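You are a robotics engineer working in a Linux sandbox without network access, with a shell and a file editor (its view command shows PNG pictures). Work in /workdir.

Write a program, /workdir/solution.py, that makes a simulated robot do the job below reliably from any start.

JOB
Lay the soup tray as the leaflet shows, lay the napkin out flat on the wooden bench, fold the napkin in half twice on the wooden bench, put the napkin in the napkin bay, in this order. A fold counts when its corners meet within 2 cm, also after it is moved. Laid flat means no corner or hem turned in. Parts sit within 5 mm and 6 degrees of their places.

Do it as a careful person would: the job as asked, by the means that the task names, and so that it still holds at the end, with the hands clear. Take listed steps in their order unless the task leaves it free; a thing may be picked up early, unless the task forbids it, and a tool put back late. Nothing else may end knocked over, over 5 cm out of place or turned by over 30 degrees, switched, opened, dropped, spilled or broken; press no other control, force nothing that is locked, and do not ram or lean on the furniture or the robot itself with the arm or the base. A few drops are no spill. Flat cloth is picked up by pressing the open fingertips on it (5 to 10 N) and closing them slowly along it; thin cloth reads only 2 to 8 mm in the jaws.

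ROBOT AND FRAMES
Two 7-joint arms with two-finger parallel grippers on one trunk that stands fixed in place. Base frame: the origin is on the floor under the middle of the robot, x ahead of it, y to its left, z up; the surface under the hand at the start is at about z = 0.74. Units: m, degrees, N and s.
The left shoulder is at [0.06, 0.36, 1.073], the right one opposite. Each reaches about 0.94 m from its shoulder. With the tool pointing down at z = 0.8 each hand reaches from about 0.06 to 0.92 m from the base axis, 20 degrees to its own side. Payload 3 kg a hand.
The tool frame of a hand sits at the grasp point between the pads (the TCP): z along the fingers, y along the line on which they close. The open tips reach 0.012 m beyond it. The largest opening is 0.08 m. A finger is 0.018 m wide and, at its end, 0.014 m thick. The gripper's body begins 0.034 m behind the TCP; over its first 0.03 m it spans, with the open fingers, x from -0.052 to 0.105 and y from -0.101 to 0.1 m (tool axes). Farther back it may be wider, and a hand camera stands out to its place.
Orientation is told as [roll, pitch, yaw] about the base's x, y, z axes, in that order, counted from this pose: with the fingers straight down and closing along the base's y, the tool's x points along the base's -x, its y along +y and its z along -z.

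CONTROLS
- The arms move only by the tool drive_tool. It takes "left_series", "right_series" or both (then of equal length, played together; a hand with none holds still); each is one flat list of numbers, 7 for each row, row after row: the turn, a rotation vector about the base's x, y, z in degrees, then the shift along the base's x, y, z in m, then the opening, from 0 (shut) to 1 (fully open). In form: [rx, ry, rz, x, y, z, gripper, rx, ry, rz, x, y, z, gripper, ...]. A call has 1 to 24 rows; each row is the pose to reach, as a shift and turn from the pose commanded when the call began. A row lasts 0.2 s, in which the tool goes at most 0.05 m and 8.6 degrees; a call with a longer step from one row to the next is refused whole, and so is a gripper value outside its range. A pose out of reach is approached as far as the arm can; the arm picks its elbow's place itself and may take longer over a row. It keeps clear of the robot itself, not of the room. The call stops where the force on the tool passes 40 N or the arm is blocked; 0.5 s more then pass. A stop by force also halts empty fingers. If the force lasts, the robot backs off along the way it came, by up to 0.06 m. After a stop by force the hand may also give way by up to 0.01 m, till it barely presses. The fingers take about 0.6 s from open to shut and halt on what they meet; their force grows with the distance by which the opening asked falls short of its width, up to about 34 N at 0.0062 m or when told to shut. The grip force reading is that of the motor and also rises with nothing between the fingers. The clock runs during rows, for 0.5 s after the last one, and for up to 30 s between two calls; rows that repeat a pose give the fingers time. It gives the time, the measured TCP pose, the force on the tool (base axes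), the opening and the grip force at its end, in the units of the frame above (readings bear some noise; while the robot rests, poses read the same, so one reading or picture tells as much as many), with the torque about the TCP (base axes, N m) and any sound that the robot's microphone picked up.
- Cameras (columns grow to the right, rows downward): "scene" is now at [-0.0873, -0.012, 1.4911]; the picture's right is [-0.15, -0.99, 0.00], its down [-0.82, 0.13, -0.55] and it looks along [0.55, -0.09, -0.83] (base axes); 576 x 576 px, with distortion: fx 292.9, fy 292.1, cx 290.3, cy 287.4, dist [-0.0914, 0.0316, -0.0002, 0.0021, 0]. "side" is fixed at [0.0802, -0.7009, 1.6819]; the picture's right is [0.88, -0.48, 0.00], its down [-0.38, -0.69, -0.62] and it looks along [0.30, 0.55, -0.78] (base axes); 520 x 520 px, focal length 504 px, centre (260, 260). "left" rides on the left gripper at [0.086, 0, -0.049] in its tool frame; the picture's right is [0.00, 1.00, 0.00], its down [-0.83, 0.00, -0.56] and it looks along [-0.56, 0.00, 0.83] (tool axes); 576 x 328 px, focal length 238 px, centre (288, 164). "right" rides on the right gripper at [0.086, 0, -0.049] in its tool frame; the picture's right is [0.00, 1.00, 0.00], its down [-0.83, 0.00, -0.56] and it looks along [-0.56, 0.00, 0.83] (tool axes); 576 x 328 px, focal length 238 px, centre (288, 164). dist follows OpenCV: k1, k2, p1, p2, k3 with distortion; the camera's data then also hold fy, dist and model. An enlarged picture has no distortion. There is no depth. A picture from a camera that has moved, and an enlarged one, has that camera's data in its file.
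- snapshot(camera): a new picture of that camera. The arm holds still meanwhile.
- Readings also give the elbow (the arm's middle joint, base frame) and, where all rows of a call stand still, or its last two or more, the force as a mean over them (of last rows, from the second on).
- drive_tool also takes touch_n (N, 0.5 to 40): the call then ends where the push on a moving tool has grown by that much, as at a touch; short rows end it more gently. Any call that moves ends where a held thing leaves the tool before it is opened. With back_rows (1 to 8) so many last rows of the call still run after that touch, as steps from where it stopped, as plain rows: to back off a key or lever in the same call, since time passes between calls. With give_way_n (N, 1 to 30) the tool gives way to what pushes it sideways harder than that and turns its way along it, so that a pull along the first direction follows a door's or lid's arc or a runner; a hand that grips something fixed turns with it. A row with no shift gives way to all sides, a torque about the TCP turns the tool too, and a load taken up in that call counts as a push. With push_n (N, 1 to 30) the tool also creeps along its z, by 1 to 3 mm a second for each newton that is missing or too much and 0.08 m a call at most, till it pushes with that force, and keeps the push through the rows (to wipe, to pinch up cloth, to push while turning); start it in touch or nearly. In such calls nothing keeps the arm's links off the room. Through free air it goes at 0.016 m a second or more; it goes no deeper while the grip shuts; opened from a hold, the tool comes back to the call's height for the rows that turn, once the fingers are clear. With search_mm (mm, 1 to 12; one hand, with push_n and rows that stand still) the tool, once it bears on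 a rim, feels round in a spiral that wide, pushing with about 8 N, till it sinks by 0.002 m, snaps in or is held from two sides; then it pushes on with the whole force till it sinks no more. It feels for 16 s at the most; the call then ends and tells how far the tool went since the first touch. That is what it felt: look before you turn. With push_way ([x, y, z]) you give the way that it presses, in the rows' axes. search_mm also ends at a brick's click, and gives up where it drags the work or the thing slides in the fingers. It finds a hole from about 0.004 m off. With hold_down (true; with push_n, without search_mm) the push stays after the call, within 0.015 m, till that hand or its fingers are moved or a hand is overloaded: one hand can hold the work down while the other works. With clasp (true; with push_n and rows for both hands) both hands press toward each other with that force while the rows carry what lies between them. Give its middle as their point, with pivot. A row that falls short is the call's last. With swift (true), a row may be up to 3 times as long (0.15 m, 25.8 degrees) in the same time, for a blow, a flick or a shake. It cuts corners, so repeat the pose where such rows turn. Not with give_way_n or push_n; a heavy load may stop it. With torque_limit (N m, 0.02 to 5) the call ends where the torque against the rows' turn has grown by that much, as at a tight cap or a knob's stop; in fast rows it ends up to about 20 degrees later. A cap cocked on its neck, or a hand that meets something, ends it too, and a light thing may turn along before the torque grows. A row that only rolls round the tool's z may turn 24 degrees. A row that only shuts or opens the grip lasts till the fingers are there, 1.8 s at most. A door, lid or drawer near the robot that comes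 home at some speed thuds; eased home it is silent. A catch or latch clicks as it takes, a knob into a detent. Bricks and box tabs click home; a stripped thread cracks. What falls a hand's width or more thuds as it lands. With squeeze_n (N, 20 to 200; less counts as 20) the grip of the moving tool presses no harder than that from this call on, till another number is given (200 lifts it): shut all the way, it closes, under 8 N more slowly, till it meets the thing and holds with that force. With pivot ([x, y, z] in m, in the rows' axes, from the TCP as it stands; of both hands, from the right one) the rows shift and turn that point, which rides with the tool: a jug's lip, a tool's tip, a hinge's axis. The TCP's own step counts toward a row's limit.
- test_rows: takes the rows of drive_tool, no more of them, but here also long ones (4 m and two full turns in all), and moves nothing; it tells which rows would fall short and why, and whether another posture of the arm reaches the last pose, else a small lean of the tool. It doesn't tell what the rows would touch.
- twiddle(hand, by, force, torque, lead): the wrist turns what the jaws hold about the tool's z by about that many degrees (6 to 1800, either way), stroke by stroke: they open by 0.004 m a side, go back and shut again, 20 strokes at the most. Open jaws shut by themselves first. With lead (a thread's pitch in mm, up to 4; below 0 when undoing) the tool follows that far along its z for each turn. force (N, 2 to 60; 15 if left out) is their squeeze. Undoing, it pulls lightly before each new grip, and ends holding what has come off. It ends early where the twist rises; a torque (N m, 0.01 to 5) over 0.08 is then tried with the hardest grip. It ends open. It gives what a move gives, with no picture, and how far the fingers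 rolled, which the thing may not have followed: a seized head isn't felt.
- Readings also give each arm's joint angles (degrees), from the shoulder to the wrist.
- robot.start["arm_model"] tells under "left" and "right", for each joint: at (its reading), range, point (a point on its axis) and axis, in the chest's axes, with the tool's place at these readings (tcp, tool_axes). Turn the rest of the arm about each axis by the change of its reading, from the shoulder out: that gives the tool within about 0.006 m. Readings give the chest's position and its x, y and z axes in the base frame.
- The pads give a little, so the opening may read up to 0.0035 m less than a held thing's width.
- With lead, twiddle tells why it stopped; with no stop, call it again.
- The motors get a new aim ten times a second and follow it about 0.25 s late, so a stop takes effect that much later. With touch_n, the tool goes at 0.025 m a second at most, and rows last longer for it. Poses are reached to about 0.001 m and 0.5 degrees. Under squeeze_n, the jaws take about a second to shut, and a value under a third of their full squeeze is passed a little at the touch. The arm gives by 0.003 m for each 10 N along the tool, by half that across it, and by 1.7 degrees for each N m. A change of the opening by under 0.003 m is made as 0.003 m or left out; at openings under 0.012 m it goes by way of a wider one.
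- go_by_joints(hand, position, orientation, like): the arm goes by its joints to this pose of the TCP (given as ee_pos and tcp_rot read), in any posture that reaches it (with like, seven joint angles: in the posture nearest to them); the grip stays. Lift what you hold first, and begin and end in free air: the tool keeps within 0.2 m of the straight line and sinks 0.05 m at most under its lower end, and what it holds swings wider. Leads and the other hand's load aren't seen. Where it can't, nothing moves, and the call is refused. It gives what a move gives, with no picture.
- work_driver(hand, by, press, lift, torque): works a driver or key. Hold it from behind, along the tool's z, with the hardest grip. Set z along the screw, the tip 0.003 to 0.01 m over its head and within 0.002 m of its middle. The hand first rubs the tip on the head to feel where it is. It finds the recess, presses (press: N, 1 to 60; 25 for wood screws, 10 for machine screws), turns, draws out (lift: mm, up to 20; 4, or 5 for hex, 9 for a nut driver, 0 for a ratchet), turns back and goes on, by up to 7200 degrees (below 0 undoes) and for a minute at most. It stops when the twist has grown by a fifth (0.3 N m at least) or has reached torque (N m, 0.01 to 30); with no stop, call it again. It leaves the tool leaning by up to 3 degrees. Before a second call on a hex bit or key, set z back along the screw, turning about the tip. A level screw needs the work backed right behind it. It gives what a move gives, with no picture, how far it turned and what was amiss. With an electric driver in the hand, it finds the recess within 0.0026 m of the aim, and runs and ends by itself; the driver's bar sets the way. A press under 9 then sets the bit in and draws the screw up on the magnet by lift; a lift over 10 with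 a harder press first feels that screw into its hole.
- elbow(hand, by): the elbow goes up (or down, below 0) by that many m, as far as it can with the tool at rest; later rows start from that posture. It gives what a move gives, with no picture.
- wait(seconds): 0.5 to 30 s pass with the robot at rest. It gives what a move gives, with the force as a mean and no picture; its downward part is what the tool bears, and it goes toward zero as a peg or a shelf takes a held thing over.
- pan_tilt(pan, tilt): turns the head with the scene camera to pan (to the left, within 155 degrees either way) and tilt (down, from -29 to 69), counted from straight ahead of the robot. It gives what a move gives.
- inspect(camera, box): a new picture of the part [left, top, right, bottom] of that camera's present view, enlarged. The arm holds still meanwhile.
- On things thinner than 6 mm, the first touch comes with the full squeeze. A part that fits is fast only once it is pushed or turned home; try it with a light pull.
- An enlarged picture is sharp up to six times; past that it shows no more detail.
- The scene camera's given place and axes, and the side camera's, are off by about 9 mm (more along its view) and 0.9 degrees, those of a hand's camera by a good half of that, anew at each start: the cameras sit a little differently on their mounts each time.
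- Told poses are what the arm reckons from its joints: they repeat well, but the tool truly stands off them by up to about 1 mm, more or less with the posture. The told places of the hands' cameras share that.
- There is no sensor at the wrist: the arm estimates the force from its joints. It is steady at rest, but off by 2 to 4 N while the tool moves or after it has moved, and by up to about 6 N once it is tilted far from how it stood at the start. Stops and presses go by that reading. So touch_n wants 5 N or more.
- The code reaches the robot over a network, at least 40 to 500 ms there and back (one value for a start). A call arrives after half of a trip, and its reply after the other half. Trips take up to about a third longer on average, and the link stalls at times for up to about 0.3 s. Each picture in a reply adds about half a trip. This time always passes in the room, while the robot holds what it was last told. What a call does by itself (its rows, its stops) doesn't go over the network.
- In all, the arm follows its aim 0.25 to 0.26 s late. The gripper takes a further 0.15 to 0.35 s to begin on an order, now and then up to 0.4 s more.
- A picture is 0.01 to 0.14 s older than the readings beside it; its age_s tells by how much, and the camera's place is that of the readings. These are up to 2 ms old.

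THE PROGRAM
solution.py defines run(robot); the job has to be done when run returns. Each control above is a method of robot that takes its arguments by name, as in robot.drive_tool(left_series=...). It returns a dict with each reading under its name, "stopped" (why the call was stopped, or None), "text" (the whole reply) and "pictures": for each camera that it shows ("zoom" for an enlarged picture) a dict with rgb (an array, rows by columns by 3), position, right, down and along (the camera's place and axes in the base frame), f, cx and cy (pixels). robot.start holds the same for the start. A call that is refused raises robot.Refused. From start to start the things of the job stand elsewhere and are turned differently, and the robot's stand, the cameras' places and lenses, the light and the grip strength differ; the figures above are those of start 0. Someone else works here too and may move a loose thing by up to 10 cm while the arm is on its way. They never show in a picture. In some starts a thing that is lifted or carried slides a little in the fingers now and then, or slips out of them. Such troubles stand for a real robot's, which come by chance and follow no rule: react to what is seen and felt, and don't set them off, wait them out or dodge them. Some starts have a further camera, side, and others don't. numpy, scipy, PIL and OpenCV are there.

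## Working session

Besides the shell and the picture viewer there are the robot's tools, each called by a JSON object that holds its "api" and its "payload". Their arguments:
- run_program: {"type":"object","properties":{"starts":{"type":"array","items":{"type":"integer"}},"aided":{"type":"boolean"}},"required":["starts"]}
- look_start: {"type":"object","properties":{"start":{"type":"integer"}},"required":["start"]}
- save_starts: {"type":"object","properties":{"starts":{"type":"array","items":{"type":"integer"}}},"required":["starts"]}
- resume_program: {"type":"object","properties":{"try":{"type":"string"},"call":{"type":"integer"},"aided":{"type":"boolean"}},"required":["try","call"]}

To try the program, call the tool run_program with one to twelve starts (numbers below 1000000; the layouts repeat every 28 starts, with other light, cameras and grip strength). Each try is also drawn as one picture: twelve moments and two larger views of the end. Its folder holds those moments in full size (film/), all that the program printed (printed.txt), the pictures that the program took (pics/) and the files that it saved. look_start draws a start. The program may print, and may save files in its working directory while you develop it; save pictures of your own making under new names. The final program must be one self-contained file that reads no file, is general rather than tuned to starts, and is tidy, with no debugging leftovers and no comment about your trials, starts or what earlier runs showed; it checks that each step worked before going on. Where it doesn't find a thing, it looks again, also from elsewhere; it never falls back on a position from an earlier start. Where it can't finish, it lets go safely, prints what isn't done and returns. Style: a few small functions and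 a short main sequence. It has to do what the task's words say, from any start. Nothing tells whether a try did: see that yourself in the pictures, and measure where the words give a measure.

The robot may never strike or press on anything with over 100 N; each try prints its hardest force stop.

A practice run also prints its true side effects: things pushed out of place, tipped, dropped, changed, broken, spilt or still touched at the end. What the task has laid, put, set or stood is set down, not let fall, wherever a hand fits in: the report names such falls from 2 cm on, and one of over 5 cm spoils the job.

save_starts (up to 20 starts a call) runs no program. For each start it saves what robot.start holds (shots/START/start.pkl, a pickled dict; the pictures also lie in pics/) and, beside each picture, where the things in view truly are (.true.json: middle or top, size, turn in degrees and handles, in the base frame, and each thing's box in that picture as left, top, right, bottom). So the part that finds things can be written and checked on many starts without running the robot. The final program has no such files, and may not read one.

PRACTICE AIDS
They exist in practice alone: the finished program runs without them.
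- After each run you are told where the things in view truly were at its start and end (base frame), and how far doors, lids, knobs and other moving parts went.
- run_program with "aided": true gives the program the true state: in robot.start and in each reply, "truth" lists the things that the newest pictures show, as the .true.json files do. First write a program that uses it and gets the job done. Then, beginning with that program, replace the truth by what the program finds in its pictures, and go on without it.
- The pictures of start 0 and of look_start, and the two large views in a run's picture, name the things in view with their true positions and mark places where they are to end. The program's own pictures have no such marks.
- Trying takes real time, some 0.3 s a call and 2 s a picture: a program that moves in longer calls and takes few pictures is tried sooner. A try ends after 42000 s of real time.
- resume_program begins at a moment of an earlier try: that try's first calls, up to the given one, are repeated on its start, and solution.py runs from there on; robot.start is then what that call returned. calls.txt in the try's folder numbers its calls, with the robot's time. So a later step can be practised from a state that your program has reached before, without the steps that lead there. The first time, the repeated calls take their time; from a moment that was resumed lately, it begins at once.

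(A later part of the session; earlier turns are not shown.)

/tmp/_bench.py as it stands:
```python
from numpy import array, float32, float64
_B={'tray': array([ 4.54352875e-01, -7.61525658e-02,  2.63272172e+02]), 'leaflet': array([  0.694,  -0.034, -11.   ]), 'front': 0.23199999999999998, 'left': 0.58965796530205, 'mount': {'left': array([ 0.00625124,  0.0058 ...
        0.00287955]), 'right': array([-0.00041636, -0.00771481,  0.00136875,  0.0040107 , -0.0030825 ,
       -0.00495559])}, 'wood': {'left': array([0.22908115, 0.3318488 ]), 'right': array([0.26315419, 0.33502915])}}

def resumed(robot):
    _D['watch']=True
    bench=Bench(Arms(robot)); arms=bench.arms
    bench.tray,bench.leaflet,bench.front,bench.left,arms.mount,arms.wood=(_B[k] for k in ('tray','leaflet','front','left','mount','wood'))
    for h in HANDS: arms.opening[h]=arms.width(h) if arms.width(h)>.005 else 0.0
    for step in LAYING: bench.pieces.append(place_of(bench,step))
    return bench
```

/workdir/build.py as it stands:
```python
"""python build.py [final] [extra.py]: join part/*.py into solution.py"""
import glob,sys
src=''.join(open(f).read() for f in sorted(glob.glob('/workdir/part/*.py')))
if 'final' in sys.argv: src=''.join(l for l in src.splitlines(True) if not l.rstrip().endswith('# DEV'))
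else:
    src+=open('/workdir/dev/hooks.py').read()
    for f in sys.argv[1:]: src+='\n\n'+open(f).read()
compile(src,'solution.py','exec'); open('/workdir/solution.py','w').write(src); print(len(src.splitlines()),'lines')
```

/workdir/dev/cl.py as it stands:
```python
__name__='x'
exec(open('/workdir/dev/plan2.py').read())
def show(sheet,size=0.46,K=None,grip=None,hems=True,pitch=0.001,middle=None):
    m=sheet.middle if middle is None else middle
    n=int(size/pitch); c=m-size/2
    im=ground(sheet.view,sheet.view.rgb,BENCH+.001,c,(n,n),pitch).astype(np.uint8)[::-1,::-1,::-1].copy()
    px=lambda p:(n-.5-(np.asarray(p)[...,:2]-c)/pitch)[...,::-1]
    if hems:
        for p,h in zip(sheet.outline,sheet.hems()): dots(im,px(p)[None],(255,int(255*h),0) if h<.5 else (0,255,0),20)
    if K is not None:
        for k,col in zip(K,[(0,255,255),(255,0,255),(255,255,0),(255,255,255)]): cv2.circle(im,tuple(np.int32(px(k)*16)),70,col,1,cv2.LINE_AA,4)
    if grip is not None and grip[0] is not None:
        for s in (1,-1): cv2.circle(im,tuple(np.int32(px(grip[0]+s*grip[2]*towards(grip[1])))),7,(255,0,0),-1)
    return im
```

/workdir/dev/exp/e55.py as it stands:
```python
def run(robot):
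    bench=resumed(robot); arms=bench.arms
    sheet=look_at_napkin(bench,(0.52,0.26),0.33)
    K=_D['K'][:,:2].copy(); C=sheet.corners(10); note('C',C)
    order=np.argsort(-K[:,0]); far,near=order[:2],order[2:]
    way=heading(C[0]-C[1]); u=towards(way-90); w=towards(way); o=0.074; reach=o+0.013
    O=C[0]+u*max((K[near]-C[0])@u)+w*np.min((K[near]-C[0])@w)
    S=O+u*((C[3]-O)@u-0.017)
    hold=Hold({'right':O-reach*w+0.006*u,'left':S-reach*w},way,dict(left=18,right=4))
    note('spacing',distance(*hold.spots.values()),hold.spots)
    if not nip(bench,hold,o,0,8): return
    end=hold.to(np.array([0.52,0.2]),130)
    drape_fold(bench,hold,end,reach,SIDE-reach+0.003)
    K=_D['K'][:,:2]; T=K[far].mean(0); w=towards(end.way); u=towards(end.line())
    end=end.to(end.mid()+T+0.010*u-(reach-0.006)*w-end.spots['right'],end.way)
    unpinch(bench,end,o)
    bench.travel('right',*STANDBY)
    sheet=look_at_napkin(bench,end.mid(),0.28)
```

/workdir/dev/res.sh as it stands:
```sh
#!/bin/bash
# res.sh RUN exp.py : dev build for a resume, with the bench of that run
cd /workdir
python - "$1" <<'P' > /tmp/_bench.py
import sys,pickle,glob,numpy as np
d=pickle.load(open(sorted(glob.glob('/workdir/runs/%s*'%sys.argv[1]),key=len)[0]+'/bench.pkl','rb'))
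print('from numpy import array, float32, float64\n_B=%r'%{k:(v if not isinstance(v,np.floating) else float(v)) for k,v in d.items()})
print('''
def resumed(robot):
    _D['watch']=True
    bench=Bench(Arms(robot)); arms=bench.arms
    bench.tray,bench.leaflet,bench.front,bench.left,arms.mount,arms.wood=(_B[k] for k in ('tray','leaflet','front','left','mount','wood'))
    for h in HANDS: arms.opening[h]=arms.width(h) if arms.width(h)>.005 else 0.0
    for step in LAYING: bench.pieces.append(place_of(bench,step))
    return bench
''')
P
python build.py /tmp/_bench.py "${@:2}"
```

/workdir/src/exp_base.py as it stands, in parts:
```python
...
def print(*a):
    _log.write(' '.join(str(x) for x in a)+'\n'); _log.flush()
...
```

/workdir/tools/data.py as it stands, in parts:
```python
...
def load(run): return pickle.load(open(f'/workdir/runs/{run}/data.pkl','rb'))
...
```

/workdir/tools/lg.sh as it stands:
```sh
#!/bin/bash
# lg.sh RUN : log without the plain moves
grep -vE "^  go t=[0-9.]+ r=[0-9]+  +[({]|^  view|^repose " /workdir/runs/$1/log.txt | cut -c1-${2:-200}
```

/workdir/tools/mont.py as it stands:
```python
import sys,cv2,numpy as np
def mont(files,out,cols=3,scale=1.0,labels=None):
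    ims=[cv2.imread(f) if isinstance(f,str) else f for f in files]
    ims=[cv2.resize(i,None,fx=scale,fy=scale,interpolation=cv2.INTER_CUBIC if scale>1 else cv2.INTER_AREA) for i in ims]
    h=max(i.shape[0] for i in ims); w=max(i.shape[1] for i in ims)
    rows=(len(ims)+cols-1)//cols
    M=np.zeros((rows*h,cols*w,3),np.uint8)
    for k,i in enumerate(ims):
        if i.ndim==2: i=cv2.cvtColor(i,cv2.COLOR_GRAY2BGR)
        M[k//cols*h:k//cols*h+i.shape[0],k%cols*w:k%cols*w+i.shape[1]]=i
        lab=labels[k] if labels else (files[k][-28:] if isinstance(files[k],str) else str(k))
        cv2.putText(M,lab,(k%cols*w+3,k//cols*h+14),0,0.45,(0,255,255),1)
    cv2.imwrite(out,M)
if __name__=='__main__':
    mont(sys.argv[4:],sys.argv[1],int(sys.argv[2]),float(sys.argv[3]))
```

```bash
cd /workdir; tools/lg.sh 055_start6 260; ls runs/055_start6/*.png
```

```text
 sheet v1 share 0.479 whole 1 [0.5288 0.2516] NAP open 0.47 top 0.763 d [4, 296, 13, 302, 300, 298] K [[380, 168, 741], [384, 170, 741], [680, 181, 741], [681, 194, 742]]
C [0.3747 0.1681 0.6837 0.1806 0.6722 0.3385 0.395 0.3041]
spacing 0.1105 {'right': array([0.4707, 0.1795]), 'left': array([0.4663, 0.2899])}
sunk (1.8 1.9)
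  pressed (0.0739 0.0741) NAP open 0.47 top 0.762 d [4, 295, 13, 300, 298, 297] K [[382, 168, 741], [385, 171, 740], [680, 181, 741], [681, 194, 742]]
  nipped (0.0037 0.0064) NAP open 0.37 top 0.780 d [7, 228, 13, 233, 232, 229] K [[448, 169, 741], [451, 175, 740], [679, 190, 741], [678, 203, 742]]
  go t=203.2 r=258 stopped in row 13 (left hand): the arm was blocked (arm near the other arm); the commanded pose is now the measured one  (l [0.4789 0.2651 0.9992] [0.1 -18.2 -6.6] err 30.3 [0.8 -0.3 0.2] 0.0035 22.6) (r [0.5755 0.2551 0.9991] [-10.9 3.4 173
  hang (0.0035 0.0033) NAP open 0.07 top 1.021 d [13, 212, 23, 199, 216, 194] K [[595, 247, 972], [585, 254, 969], [564, 256, 758], [577, 264, 775]]
  go t=205.1 r=292 stopped in row 6 (right hand): the force on the tool passed its limit at 40 N (the readings are from after the stop) (hand on the other arm); the commanded pose is now the measured one  (l [0.4803 0.2846 0.9894] [2 -14.1 -39.9] err 228.8 [-4
  go t=206.9 r=324 stopped in row 7 (right hand): the force on the tool passed its limit at 43 N (the readings are from after the stop) (hand on the other arm); the commanded pose is now the measured one  (l [0.5266 0.2582 0.9431] [-0.3 -13.4 -77.5] err 152.1 
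  half (0.0035 0.0033) NAP open 0.11 top 0.963 d [10, 175, 30, 174, 179, 171] K [[553, 169, 897], [555, 179, 898], [539, 255, 741], [567, 245, 741]]
sunk (2.2 4.2)
  down (0.0042 0.0033) NAP open 0.28 top 0.781 d [9, 77, 32, 50, 73, 50] K [[598, 203, 743], [606, 208, 743], [542, 250, 741], [574, 247, 741]]
  opened (0.073 0.0735) NAP open 0.28 top 0.778 d [10, 68, 34, 41, 62, 41] K [[554, 256, 742], [563, 261, 742], [503, 292, 741], [537, 293, 741]]
  released (0.0737 0.0741) NAP open 0.31 top 0.778 d [15, 84, 34, 69, 87, 61] K [[562, 237, 769], [569, 247, 761], [502, 293, 741], [536, 294, 741]]
 sheet v2 share 0.248 whole 0 [0.6027 0.3073] NAP open 0.31 top 0.778 d [15, 84, 34, 69, 87, 61] K [[562, 237, 769], [569, 247, 761], [502, 293, 741], [536, 294, 741]]
 sheet v3 share 0.325 whole 1 [0.5785 0.3108] NAP open 0.31 top 0.778 d [15, 84, 34, 69, 87, 61] K [[562, 237, 769], [569, 247, 761], [502, 293, 741], [536, 294, 741]]
runs/055_start6/film.png
runs/055_start6/s01_pressed_l.png
runs/055_start6/s01_pressed_r.png
runs/055_start6/s02_nipped_l.png
runs/055_start6/s02_nipped_r.png
runs/055_start6/s04_half_l.png
runs/055_start6/s04_half_r.png
runs/055_start6/s05_down_l.png
runs/055_start6/s05_down_r.png
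runs/055_start6/s06_opened_l.png
runs/055_start6/s06_opened_r.png
runs/055_start6/s07_released_l.png
runs/055_start6/s07_released_r.png
```

```bash
cd /workdir; grep -n "t=20[0-9]\|t=19[0-9]" runs/055_start6/log.txt | cut -c1-420; cd runs/055_start6; python ../../tools/mont.py ../../view/a.png 2 1 s01_pressed_l.png s01_pressed_r.png s02_nipped_l.png s02_nipped_r.png s04_half_l.png s04_half_r.png
```

```text
15:  go t=192.0 r=79  {'push_n': 8} (l [0.4618 0.2838 0.7557] [0.1 -18.1 -88] err 1.3 [-3.7 -0.9 8.9] 0.0066 3.2) (r [0.4659 0.1883 0.7545] [-0.1 -4.3 92.4] err 1 [-3.6 -1.8 7.9] 0.0068 4.1)
16:  go t=193.8 r=100   (l [0.4623 0.2842 0.7558] [0 -18 -88] err 1.1 [-2.5 -1.5 4.4] 0.004 23) (r [0.4658 0.1884 0.7545] [-0.2 -4.3 92.4] err 1 [-3.3 -1.6 7.4] 0.0068 4.4)
17:  go t=195.2 r=114   (l [0.4623 0.2841 0.7569] [-0.1 -18.1 -88] err 0.9 [-2.2 -1 -2] 0.0037 23.4) (r [0.4654 0.1879 0.7546] [-0.1 -4.3 92.4] err 2 [-2.4 -0.4 3.8] 0.0064 3.3)
19:  go t=198.4 r=170   (l [0.5664 0.2892 1] [-0.1 -18 -87.5] err 0.2 [-1.9 0.1 -2.2] 0.0037 22.5) (r [0.5697 0.1901 0.9959] [0.2 -3.6 92.4] err 3.2 [-0.9 -0.5 -1.3] 0.0033 23.6)
20:  go t=203.2 r=258 stopped in row 13 (left hand): the arm was blocked (arm near the other arm); the commanded pose is now the measured one  (l [0.4789 0.2651 0.9992] [0.1 -18.2 -6.6] err 30.3 [0.8 -0.3 0.2] 0.0035 22.6) (r [0.5755 0.2551 0.9991] [-10.9 3.4 173.8] err 119.3 [-2.3 -1.2 -0.5] 0.0033 22.3)
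22:  go t=205.1 r=292 stopped in row 6 (right hand): the force on the tool passed its limit at 40 N (the readings are from after the stop) (hand on the other arm); the commanded pose is now the measured one  (l [0.4803 0.2846 0.9894] [2 -14.1 -39.9] err 228.8 [-4.2 3.9 1.5] 0.0035 23.3) (r [0.5539 0.2382 0.9819] [-10 -4.6 141.1] err 201.1 [2.2 -4.5 -1.8] 0.0033 23.3)
23:  go t=206.9 r=324 stopped in row 7 (right hand): the force on the tool passed its limit at 43 N (the readings are from after the stop) (hand on the other arm); the commanded pose is now the measured one  (l [0.5266 0.2582 0.9431] [-0.3 -13.4 -77.5] err 152.1 [-0.4 0.5 -1.3] 0.0035 23.5) (r [0.5536 0.1799 0.9294] [-4.7 -9.7 102.2] err 131.3 [-0.4 -3.2 -3.3] 0.0033 23.3)
```

View /workdir/view/a.png

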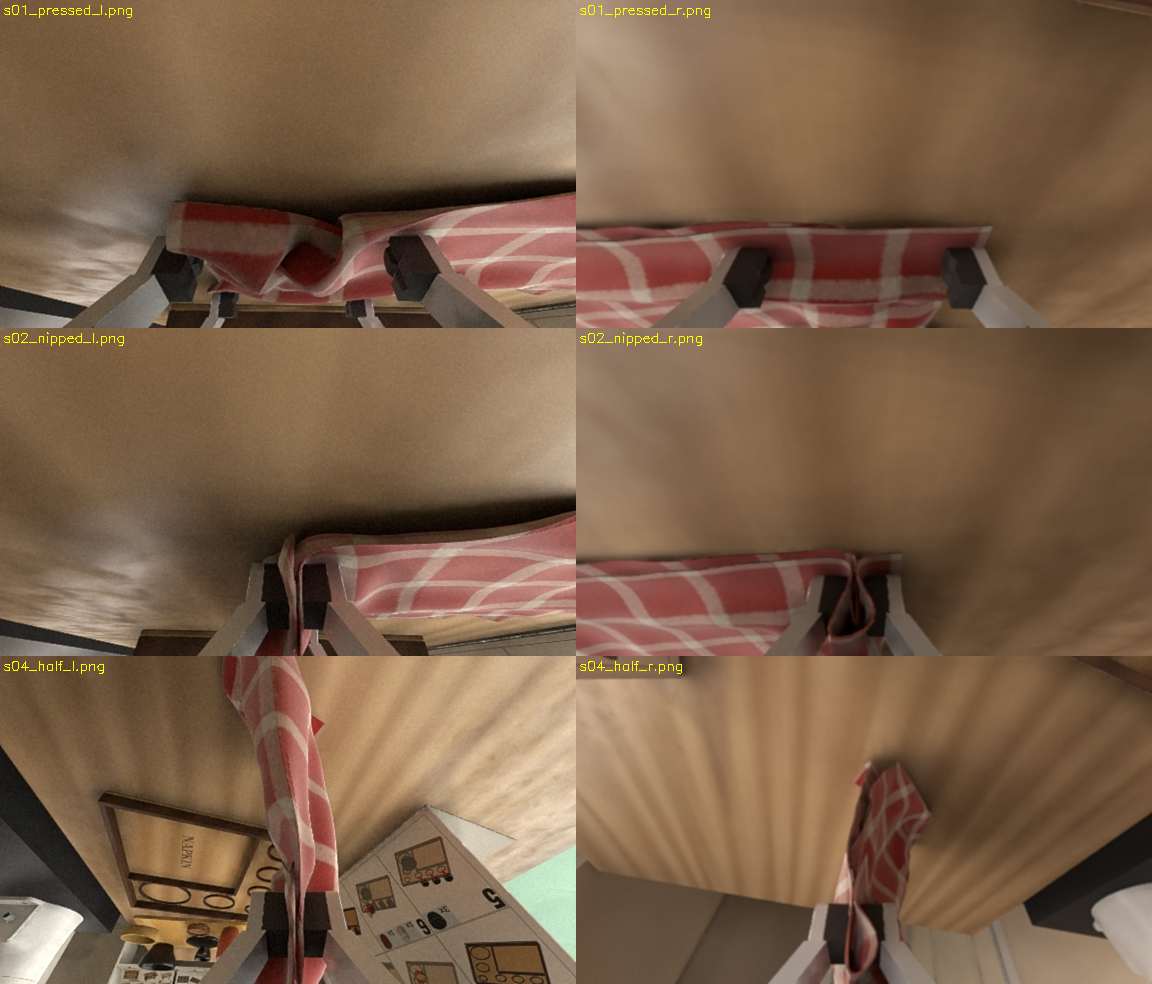

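```bash
cd /workdir; sed -i 's/way=heading(C\[0\]-C\[1\]); u=/way=heading(C[0]-C[1])%360; u=/' dev/exp/e55.py; dev/res.sh 047_start6 dev/exp/prim2.py dev/exp/e55.py
```

```text
1704 lines
```

{"api": "resume_program", "payload": {"try": "050_start6", "call": 95, "aided": true}}

```text
start 6: the program ran to its end; ended at 224 s after 42 calls; force stops 1, the hardest at 50 N; side effects: none; picture: runs/056_start6/film.png
truly, at the start (base frame, m): soup tray middle [0.454, -0.077, 0.751], turned -97.0 degrees; straw bowl stand middle [0.269, -0.413, 0.762], turned -96.0 degrees; clay soup bowl middle [0.304, -0.546, 0.781], turned -171.0 degrees; soup bowl lid middle [0.432, -0.456, 0.771], turned -88.0 degrees; sauce dish middle [0.563, -0.413, 0.767], turned -88.0 degrees; sauce dish middle [0.541, -0.547, 0.767], turned -50.0 degrees; sauce dish middle [0.429, -0.552, 0.767], turned -81.0 degrees; cork coaster middle [0.42, -0.352, 0.757], turned -88.0 degrees; red clay tumbler middle [0.504, -0.349, 0.786], turned -88.0 degrees; salt shaker middle [0.664, -0.412, 0.769], turned 148.0 degrees; napkin middle [0.834, 0.411, 0.758], its own corners [[0.805, 0.379, 0.741], [0.777, 0.456, 0.78], [0.783, 0.482, 0.741], [0.909, 0.354, 0.741]], 26% lying open; wooden bench top [0.63, -0.1, 0.74], turned -90.0 degrees; napkin bay top [0.414, -0.01, 0.746], turned -97.0 degrees; tray leaflet middle [0.785, -0.052, 0.873], turned -101.0 degrees; table ware board middle [0.429, -0.438, 0.745], turned -88.0 degrees
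truly, at the end (base frame, m): soup tray middle [0.454, -0.077, 0.751], turned -97.0 degrees; straw bowl stand middle [0.269, -0.413, 0.762], turned -96.0 degrees; clay soup bowl middle [0.304, -0.546, 0.781], turned -171.0 degrees; soup bowl lid middle [0.432, -0.456, 0.771], turned -88.0 degrees; sauce dish middle [0.563, -0.413, 0.767], turned -88.0 degrees; sauce dish middle [0.541, -0.547, 0.767], turned -50.0 degrees; sauce dish middle [0.429, -0.552, 0.767], turned -81.0 degrees; cork coaster middle [0.42, -0.352, 0.757], turned -88.0 degrees; red clay tumbler middle [0.504, -0.349, 0.786], turned -88.0 degrees; salt shaker middle [0.664, -0.412, 0.769], turned 148.0 degrees; napkin middle [0.524, 0.237, 0.746], its own corners [[0.427, 0.246, 0.743], [0.463, 0.223, 0.743], [0.427, 0.273, 0.742], [0.425, 0.235, 0.741]], 26% lying open; wooden bench top [0.63, -0.1, 0.74], turned -90.0 degrees; napkin bay top [0.414, -0.01, 0.746], turned -97.0 degrees; tray leaflet middle [0.785, -0.052, 0.873], turned -101.0 degrees; table ware board middle [0.429, -0.438, 0.745], turned -88.0 degrees
```

```bash
cd /workdir; tools/lg.sh 056_start6 330; cd runs/056_start6; python ../../tools/mont.py ../../view/a.png 2 1 s04_half_l.png s04_half_r.png s05_down_l.png s05_down_r.png s06_opened_l.png s06_opened_r.png s07_released_l.png s07_released_r.png; cd ../..; python dev/sheets.py 500 056_start6 >/dev/null; cp view/a.png view/b.png; cd runs/056_start6; python ../../tools/mont.py ../../view/a.png 2 1 s04_half_l.png s04_half_r.png s05_down_l.png s05_down_r.png s06_opened_l.png s06_opened_r.png s07_released_l.png s07_released_r.png
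```

```text
 sheet v1 share 0.479 whole 1 [0.5287 0.2516] NAP open 0.47 top 0.763 d [4, 296, 13, 302, 300, 298] K [[380, 168, 741], [384, 170, 741], [680, 181, 741], [681, 194, 742]]
C [0.3745 0.1677 0.6837 0.1808 0.672 0.3381 0.395 0.3043]
spacing 0.1107 {'right': array([0.4707, 0.1797]), 'left': array([0.466 , 0.2902])}
sunk (2.3 1.9)
  pressed (0.0739 0.0744) NAP open 0.47 top 0.763 d [5, 295, 13, 300, 298, 297] K [[382, 167, 741], [385, 171, 740], [680, 181, 741], [681, 194, 742]]
  go t=191.2 r=67 stopped in row 10 (left hand): the force on the tool passed its limit at 50 N (the readings are from after the stop); the commanded pose is now the measured one {'push_n': 8} (l [0.4531 0.2849 0.7558] [0.2 -17.9 -87.4] err 9.2 [-1.8 -0.9 0.4] 0.0339 0.1) (r [0.4567 0.1882 0.7552] [0 -3.9 92.5] err 9.7 [-2.3 -0.
  nipped (0.0031 0.0046) NAP open 0.40 top 0.775 d [4, 236, 9, 229, 237, 227] K [[442, 168, 741], [443, 172, 740], [679, 183, 741], [670, 185, 742]]
  hang (0.0029 0.0033) NAP open 0.07 top 1.019 d [7, 214, 22, 200, 217, 196] K [[363, 287, 973], [369, 286, 970], [383, 297, 757], [381, 283, 774]]
  half (0.0029 0.0033) NAP open 0.27 top 0.833 d [8, 146, 34, 115, 142, 119] K [[488, 137, 787], [495, 135, 784], [433, 260, 742], [431, 226, 742]]
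sunk (2.6 7.1)
  down (0.0029 0.0033) NAP open 0.23 top 0.779 d [3, 76, 34, 53, 76, 54] K [[476, 195, 743], [478, 197, 742], [436, 260, 741], [433, 226, 741]]
  opened (0.0728 0.0744) NAP open 0.26 top 0.768 d [42, 62, 38, 12, 27, 41] K [[430, 247, 741], [465, 224, 742], [428, 274, 741], [426, 236, 741]]
  released (0.0739 0.0744) NAP open 0.26 top 0.770 d [43, 62, 38, 11, 27, 40] K [[427, 246, 743], [463, 223, 743], [427, 273, 742], [425, 235, 741]]
 sheet v2 share 0.250 whole 1 [0.5278 0.2423] NAP open 0.26 top 0.770 d [43, 62, 38, 11, 27, 40] K [[427, 246, 743], [463, 223, 743], [427, 273, 742], [425, 235, 741]]
```

View /workdir/view/a.png

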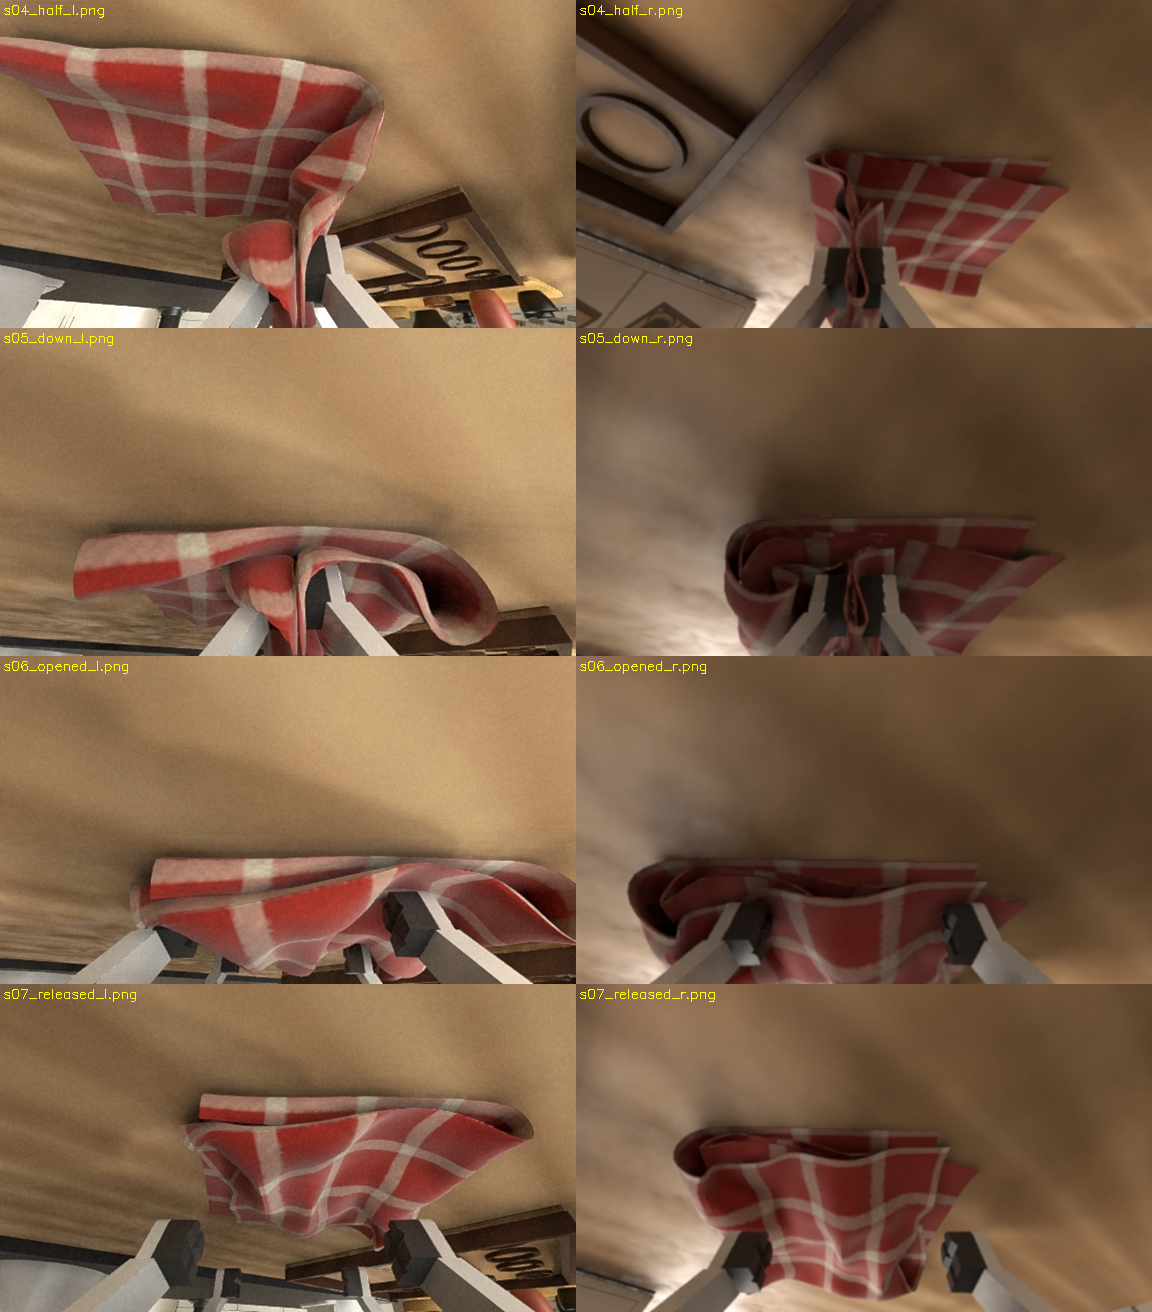

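View /workdir/view/b.png

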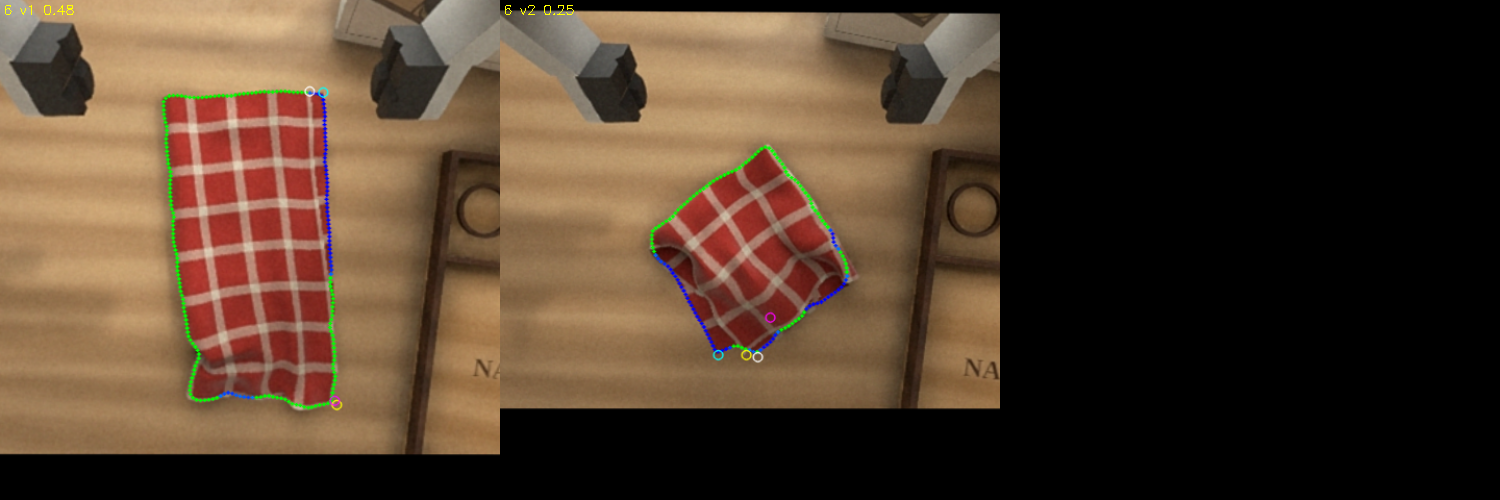

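```bash
cd /workdir; for r in runs/047_start*; do if grep -q "fold 1" $r/log.txt; then echo $r; grep -A60 "fold 1" $r/log.txt | grep -E "NAP|fold|again|stopped" | cut -c1-190; fi; done; for r in 029_start6 009_start6; do echo $r; ls runs/$r | head -30; done
```

```text
runs/047_start0
fold 1 ([0.4406 0.362] 68.77 0.1251) 0
  pinched (0.0019 0.002) NAP open 0.85 top 0.761 d [243, 304, 271, 304, 402, 394] K [[485, 171, 747], [264, 271, 741], [370, 556, 741], [617, 445, 741]]
  hang (0.0019 0.002) NAP open 0.09 top 0.919 d [25, 301, 11, 303, 314, 290] K [[304, 298, 788], [318, 295, 768], [609, 370, 765], [599, 365, 766]]
  laid (0.0019 0.002) NAP open 0.48 top 0.765 d [40, 305, 17, 307, 324, 288] K [[312, 233, 741], [321, 272, 741], [618, 341, 741], [602, 334, 741]]
  released (0.0298 0.03) NAP open 0.52 top 0.761 d [39, 304, 17, 306, 323, 287] K [[313, 234, 741], [322, 272, 741], [618, 341, 741], [602, 334, 741]]
 sheet v16 share 0.517 whole 1 [0.4812 0.2256] NAP open 0.52 top 0.761 d [39, 304, 17, 306, 323, 287] K [[313, 234, 741], [322, 272, 741], [618, 341, 741], [602, 334, 741]]
fold 2 ([0.4818 0.2262] 106 0.068) 0
  pinched (0.0028 0.0024) NAP open 0.41 top 0.777 d [36, 239, 13, 245, 258, 225] K [[346, 250, 741], [358, 284, 741], [593, 325, 741], [580, 323, 741]]
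  hang (0.0028 0.0024) NAP open 0.08 top 0.918 d [60, 69, 15, 34, 43, 69] K [[396, 241, 752], [358, 272, 786], [420, 277, 755], [421, 263, 759]]
  laid (0.0028 0.0025) NAP open 0.24 top 0.781 d [56, 22, 9, 27, 34, 29] K [[409, 253, 741], [424, 307, 743], [417, 286, 741], [420, 278, 743]]
  released (0.0304 0.0305) NAP open 0.28 top 0.767 d [57, 23, 9, 28, 34, 30] K [[407, 252, 741], [422, 307, 742], [416, 285, 741], [419, 277, 743]]
 sheet v17 share 0.292 whole 1 [0.5022 0.2384] NAP open 0.28 top 0.767 d [57, 23, 9, 28, 34, 30] K [[407, 252, 741], [422, 307, 742], [416, 285, 741], [419, 277, 743]]
fold 3 ([0.5354 0.2467] 105.5 0.068) 0
  touched (0.058 0.0586) NAP open 0.28 top 0.770 d [57, 23, 9, 28, 34, 30] K [[407, 252, 741], [422, 307, 743], [416, 285, 741], [419, 277, 743]]
  go t=307.5 r=1132 stopped in row 18 (right hand): the held thing left the tool; the commanded pose is now the measured one {'push_n': 12} (l [0.529 0.3052 0.7553] [-3.7 -14.9 -73.7] err 3.
  scooped (0.0036 0.0028) NAP open 0.24 top 0.773 d [57, 23, 10, 25, 34, 32] K [[402, 261, 741], [425, 313, 742], [413, 293, 741], [414, 283, 743]]
runs/047_start15
fold 1 ([0.4712 0.3658] 70.07 0.1248) 0
  pinched (0.002 0.0019) NAP open 0.81 top 0.755 d [254, 299, 236, 301, 391, 384] K [[541, 173, 744], [308, 275, 741], [430, 548, 741], [647, 455, 742]]
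  hang (0.002 0.0018) NAP open 0.12 top 0.926 d [18, 296, 44, 294, 310, 280] K [[273, 423, 764], [286, 422, 777], [579, 454, 801], [566, 415, 784]]
  laid (0.002 0.0018) NAP open 0.45 top 0.762 d [16, 304, 18, 300, 313, 291] K [[267, 379, 745], [277, 367, 743], [579, 402, 741], [567, 389, 741]]
  released (0.03 0.0297) NAP open 0.47 top 0.765 d [16, 300, 19, 297, 309, 287] K [[269, 379, 744], [280, 367, 743], [577, 406, 741], [566, 390, 741]]
 sheet v16 share 0.480 whole 1 [0.4295 0.3254] NAP open 0.47 top 0.765 d [16, 300, 19, 297, 309, 287] K [[269, 379, 744], [280, 367, 743], [577, 406, 741], [566, 390, 741]]
fold 2 ([0.4339 0.3223] 96.71 0.068) 0
  pinched (0.0028 0.0027) NAP open 0.40 top 0.773 d [22, 236, 4, 255, 259, 233] K [[289, 371, 743], [311, 374, 745], [545, 408, 741], [542, 405, 741]]
  hang (0.0027 0.0027) NAP open 0.09 top 0.916 d [40, 31, 2, 32, 32, 29] K [[345, 365, 743], [332, 379, 778], [359, 385, 764], [358, 384, 765]]
  laid (0.0027 0.0028) NAP open 0.23 top 0.780 d [22, 26, 15, 32, 46, 12] K [[360, 370, 742], [375, 385, 747], [397, 398, 741], [383, 392, 742]]
  released (0.0295 0.0304) NAP open 0.27 top 0.761 d [22, 27, 16, 31, 46, 13] K [[360, 370, 741], [375, 384, 749], [397, 398, 741], [383, 391, 742]]
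 sheet v17 share 0.278 whole 1 [0.4519 0.3206] NAP open 0.27 top 0.761 d [22, 27, 16, 31, 46, 13] K [[360, 370, 741], [375, 384, 749], [397, 398, 741], [383, 391, 742]]
fold 3 ([0.4898 0.3346] 93.53 0.068) 0.06161
  touched (0.058 0.0583) NAP open 0.27 top 0.759 d [21, 28, 16, 31, 46, 13] K [[360, 370, 741], [375, 383, 749], [397, 398, 741], [383, 391, 742]]
  scooped (0.0089 0.0028) NAP open 0.23 top 0.771 d [24, 27, 17, 33, 49, 12] K [[359, 368, 741], [376, 383, 749], [398, 397, 741], [383, 390, 742]]
  hang (0.0034 0.0028) NAP open 0.07 top 0.905 d [37, 29, 16, 48, 59, 28] K [[369, 52, 747], [374, 77, 774], [390, 101, 772], [392, 92, 759]]
runs/047_start23
fold 1 ([0.5179 0.3018] 72.82 0.1246) 0
  pinched (0.0016 0.002) NAP open 0.89 top 0.756 d [301, 263, 302, 274, 411, 396] K [[699, 408, 741], [601, 123, 744], [348, 194, 743], [436, 483, 751]]
  hang (0.0016 0.002) NAP open 0.09 top 0.915 d [299, 14, 298, 17, 307, 292] K [[629, 341, 768], [335, 284, 768], [326, 294, 765], [618, 354, 772]]
  laid (0.0016 0.002) NAP open 0.49 top 0.762 d [302, 10, 302, 24, 312, 292] K [[640, 311, 741], [342, 263, 741], [332, 264, 741], [628, 319, 760]]
  released (0.03 0.03) NAP open 0.50 top 0.762 d [302, 9, 303, 21, 311, 294] K [[642, 312, 741], [344, 261, 741], [335, 261, 741], [631, 324, 755]]
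 sheet v23 share 0.500 whole 1 [0.4984 0.2228] NAP open 0.50 top 0.762 d [302, 9, 303, 21, 311, 294] K [[642, 312, 741], [344, 261, 741], [335, 261, 741], [631, 324, 755]]
fold 2 ([0.5002 0.2199] 103.8 0.068) 0
  pinched (0.0027 0.0023) NAP open 0.41 top 0.774 d [255, 5, 241, 26, 254, 242] K [[616, 304, 741], [365, 258, 741], [365, 263, 741], [599, 321, 750]]
  hang (0.0027 0.0023) NAP open 0.08 top 0.914 d [11, 26, 23, 27, 25, 36] K [[423, 258, 748], [415, 251, 747], [408, 269, 764], [430, 277, 766]]
  laid (0.0027 0.0023) NAP open 0.23 top 0.776 d [28, 30, 25, 16, 26, 40] K [[453, 276, 743], [431, 259, 741], [430, 288, 747], [454, 292, 741]]
  released (0.0296 0.03) NAP open 0.26 top 0.768 d [28, 30, 26, 16, 27, 41] K [[453, 277, 743], [431, 259, 741], [429, 289, 745], [454, 293, 741]]
 sheet v24 share 0.266 whole 1 [0.5147 0.2308] NAP open 0.26 top 0.768 d [28, 30, 26, 16, 27, 41] K [[453, 277, 743], [431, 259, 741], [429, 289, 745], [454, 293, 741]]
fold 3 ([0.5395 0.2425] 96.49 0.068) 0
  touched (0.0679 0.0683) NAP open 0.26 top 0.767 d [29, 30, 25, 16, 26, 41] K [[453, 277, 744], [431, 259, 741], [430, 289, 746], [454, 293, 741]]
  scooped (0.0031 0.0043) NAP open 0.20 top 0.779 d [32, 35, 18, 17, 25, 43] K [[454, 277, 741], [425, 263, 741], [437, 296, 741], [455, 294, 741]]
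runs/047_start25
fold 1 ([0.4968 0.3277] 84.01 0.1338) 0
  pinched (0.0021 0.002) NAP open 0.88 top 0.757 d [263, 302, 267, 301, 407, 395] K [[612, 158, 741], [352, 195, 741], [383, 495, 741], [647, 457, 747]]
  hang (0.0021 0.002) NAP open 0.11 top 0.917 d [26, 297, 13, 296, 305, 287] K [[320, 349, 790], [329, 337, 769], [621, 390, 768], [613, 380, 765]]
  laid (0.0022 0.002) NAP open 0.49 top 0.765 d [27, 300, 12, 302, 314, 289] K [[326, 275, 746], [333, 301, 741], [626, 366, 741], [615, 362, 741]]
  released (0.0302 0.0301) NAP open 0.51 top 0.769 d [28, 299, 12, 302, 314, 288] K [[326, 275, 747], [334, 301, 741], [626, 366, 741], [615, 362, 741]]
 sheet v15 share 0.499 whole 1 [0.4911 0.2632] NAP open 0.51 top 0.769 d [28, 299, 12, 302, 314, 288] K [[326, 275, 747], [334, 301, 741], [626, 366, 741], [615, 362, 741]]
fold 2 ([0.4905 0.2575] 105.4 0.068) 0
  pinched (0.0029 0.0043) NAP open 0.42 top 0.770 d [59, 229, 11, 260, 270, 218] K [[341, 264, 746], [371, 314, 741], [597, 350, 741], [586, 352, 741]]
  hang (0.0029 0.0027) NAP open 0.08 top 0.915 d [68, 61, 10, 32, 28, 52] K [[399, 274, 741], [375, 316, 789], [418, 286, 757], [413, 291, 764]]
  laid (0.0029 0.0028) NAP open 0.26 top 0.778 d [69, 44, 4, 30, 33, 44] K [[412, 267, 745], [435, 332, 742], [437, 288, 741], [434, 288, 743]]
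  released (0.0298 0.0295) NAP open 0.31 top 0.776 d [69, 44, 3, 31, 33, 44] K [[413, 267, 745], [437, 332, 741], [438, 288, 741], [436, 288, 743]]
 sheet v16 share 0.310 whole 1 [0.5121 0.256] NAP open 0.31 top 0.776 d [69, 44, 3, 31, 33, 44] K [[413, 267, 745], [437, 332, 741], [438, 288, 741], [436, 288, 743]]
fold 3 ([0.5418 0.2695] 102.1 0.068) 0.02596
  touched (0.0676 0.0676) NAP open 0.30 top 0.775 d [69, 44, 3, 31, 33, 45] K [[413, 267, 745], [436, 332, 741], [438, 288, 741], [436, 287, 743]]
  go t=260.4 r=961 stopped in row 18 (left hand): the held thing left the tool; the commanded pose is now the measured one {'push_n': 12} (l [0.5399 0.3291 0.7559] [-3.5 -15 -77] err 4 [0.8 
  scooped (0.0037 0.0036) NAP open 0.25 top 0.784 d [73, 45, 3, 33, 34, 45] K [[409, 263, 745], [434, 331, 742], [434, 286, 741], [432, 286, 743]]
029_start6
calls.txt
film
film.png
log.txt
pics
printed.txt
solution.py
v01_r.png
v02_l.png
v03_r.png
v04_l.png
v05_hang.png
v06_o.png
009_start6
calls.txt
film
film.png
log.txt
pics
printed.txt
solution.py
v01_scene.png
v02_side.png
v03_l.png
v04_scene.png
v05_o.png
v06_l.png
v07_scene.png
v08_side.png
v09_scene.png
v10_o.png
v11_scene.png
```

```bash
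cd /workdir
python - <<'E'
import json,glob
for s in range(28):
    f=sorted(glob.glob(f'shots/{s}/pics/*scene*.true.json'))
    if not f: f=sorted(glob.glob(f'shots/{s}/**/*.true.json',recursive=True))
    T=json.load(open(f[0])); T=T if isinstance(T,list) else T.get('things',T)
    b=[t for t in T if 'wooden bench' in t['name']][0]; tr=[t for t in T if t['name']=='soup tray']
    print(s,{k:v for k,v in b.items() if k not in('name','box')}, tr and (tr[0]['centre'][:2],tr[0]['yaw']))
E
ls shots/6/pics shots/0/pics; python tools/mont.py view/a.png 4 0.62 $(for s in 0 1 2 3 5 6 7 11 12 13 21 25; do ls shots/$s/pics/*scene.png; done)
```

```text
0 {'top': [0.63, -0.1, 0.74], 'size': [1.36, 0.78], 'yaw': -90.0} ([0.437, -0.112], 179.0)
1 {'top': [0.63, -0.2, 0.74], 'size': [1.36, 0.78], 'yaw': -90.0} ([0.436, -0.153], -178.0)
2 {'top': [0.68, -0.1, 0.74], 'size': [1.36, 0.78], 'yaw': -90.0} ([0.454, -0.131], -90.0)
3 {'top': [0.68, -0.15, 0.74], 'size': [1.36, 0.78], 'yaw': -90.0} ([0.492, -0.069], -87.0)
4 {'top': [0.63, -0.1, 0.74], 'size': [1.36, 0.78], 'yaw': -90.0} ([0.407, -0.07], -90.0)
5 {'top': [0.63, -0.1, 0.74], 'size': [1.36, 0.78], 'yaw': -90.0} ([0.422, -0.096], -95.0)
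6 {'top': [0.63, -0.1, 0.74], 'size': [1.36, 0.78], 'yaw': -90.0} ([0.454, -0.077], -97.0)
7 {'top': [0.63, -0.2, 0.74], 'size': [1.36, 0.78], 'yaw': -90.0} ([0.43, -0.229], 174.0)
8 {'top': [0.68, -0.15, 0.74], 'size': [1.36, 0.78], 'yaw': -90.0} ([0.478, -0.122], -167.0)
9 {'top': [0.63, -0.15, 0.74], 'size': [1.36, 0.78], 'yaw': -90.0} ([0.44, -0.137], -97.0)
10 {'top': [0.63, -0.1, 0.74], 'size': [1.36, 0.78], 'yaw': -90.0} ([0.431, -0.054], -79.0)
11 {'top': [0.63, 0.0, 0.74], 'size': [1.36, 0.78], 'yaw': -90.0} ([0.439, 0.071], -75.0)
12 {'top': [0.63, -0.1, 0.74], 'size': [1.36, 0.78], 'yaw': -90.0} ([0.433, -0.073], 5.0)
13 {'top': [0.63, -0.1, 0.74], 'size': [1.36, 0.78], 'yaw': -90.0} ([0.462, -0.02], 87.0)
14 {'top': [0.68, -0.15, 0.74], 'size': [1.36, 0.78], 'yaw': -90.0} ([0.488, -0.162], -99.0)
15 {'top': [0.63, -0.1, 0.74], 'size': [1.36, 0.78], 'yaw': -90.0} ([0.434, -0.018], 180.0)
16 {'top': [0.68, -0.05, 0.74], 'size': [1.36, 0.78], 'yaw': -90.0} ([0.485, -0.08], -89.0)
17 {'top': [0.63, -0.1, 0.74], 'size': [1.36, 0.78], 'yaw': -90.0} ([0.415, -0.021], -96.0)
18 {'top': [0.63, -0.1, 0.74], 'size': [1.36, 0.78], 'yaw': -90.0} ([0.432, -0.034], -179.0)
19 {'top': [0.68, -0.2, 0.74], 'size': [1.36, 0.78], 'yaw': -90.0} ([0.486, -0.167], -96.0)
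20 {'top': [0.63, -0.1, 0.74], 'size': [1.36, 0.78], 'yaw': -90.0} ([0.401, -0.097], -90.0)
21 {'top': [0.63, -0.1, 0.74], 'size': [1.36, 0.78], 'yaw': -90.0} ([0.446, -0.054], 100.0)
22 {'top': [0.68, -0.1, 0.74], 'size': [1.36, 0.78], 'yaw': -90.0} ([0.479, -0.099], 107.0)
23 {'top': [0.68, -0.15, 0.74], 'size': [1.36, 0.78], 'yaw': -90.0} ([0.482, -0.157], 105.0)
24 {'top': [0.63, -0.2, 0.74], 'size': [1.36, 0.78], 'yaw': -90.0} ([0.44, -0.137], -82.0)
25 {'top': [0.68, -0.15, 0.74], 'size': [1.36, 0.78], 'yaw': -90.0} ([0.504, -0.088], 95.0)
26 {'top': [0.63, -0.1, 0.74], 'size': [1.36, 0.78], 'yaw': -90.0} ([0.422, -0.038], -83.0)
27 {'top': [0.63, -0.15, 0.74], 'size': [1.36, 0.78], 'yaw': -90.0} ([0.412, -0.153], -89.0)
shots/0/pics:
000_left.json
000_left.png
000_left.true.json
000_right.json
000_right.png
000_right.true.json
000_scene.json
000_scene.png
000_scene.true.json
000_side.json
000_side.png
000_side.true.json

shots/6/pics:
000_left.json
000_left.png
000_left.true.json
000_right.json
000_right.png
000_right.true.json
000_scene.json
000_scene.png
000_scene.true.json
000_side.json
000_side.png
000_side.true.json
```

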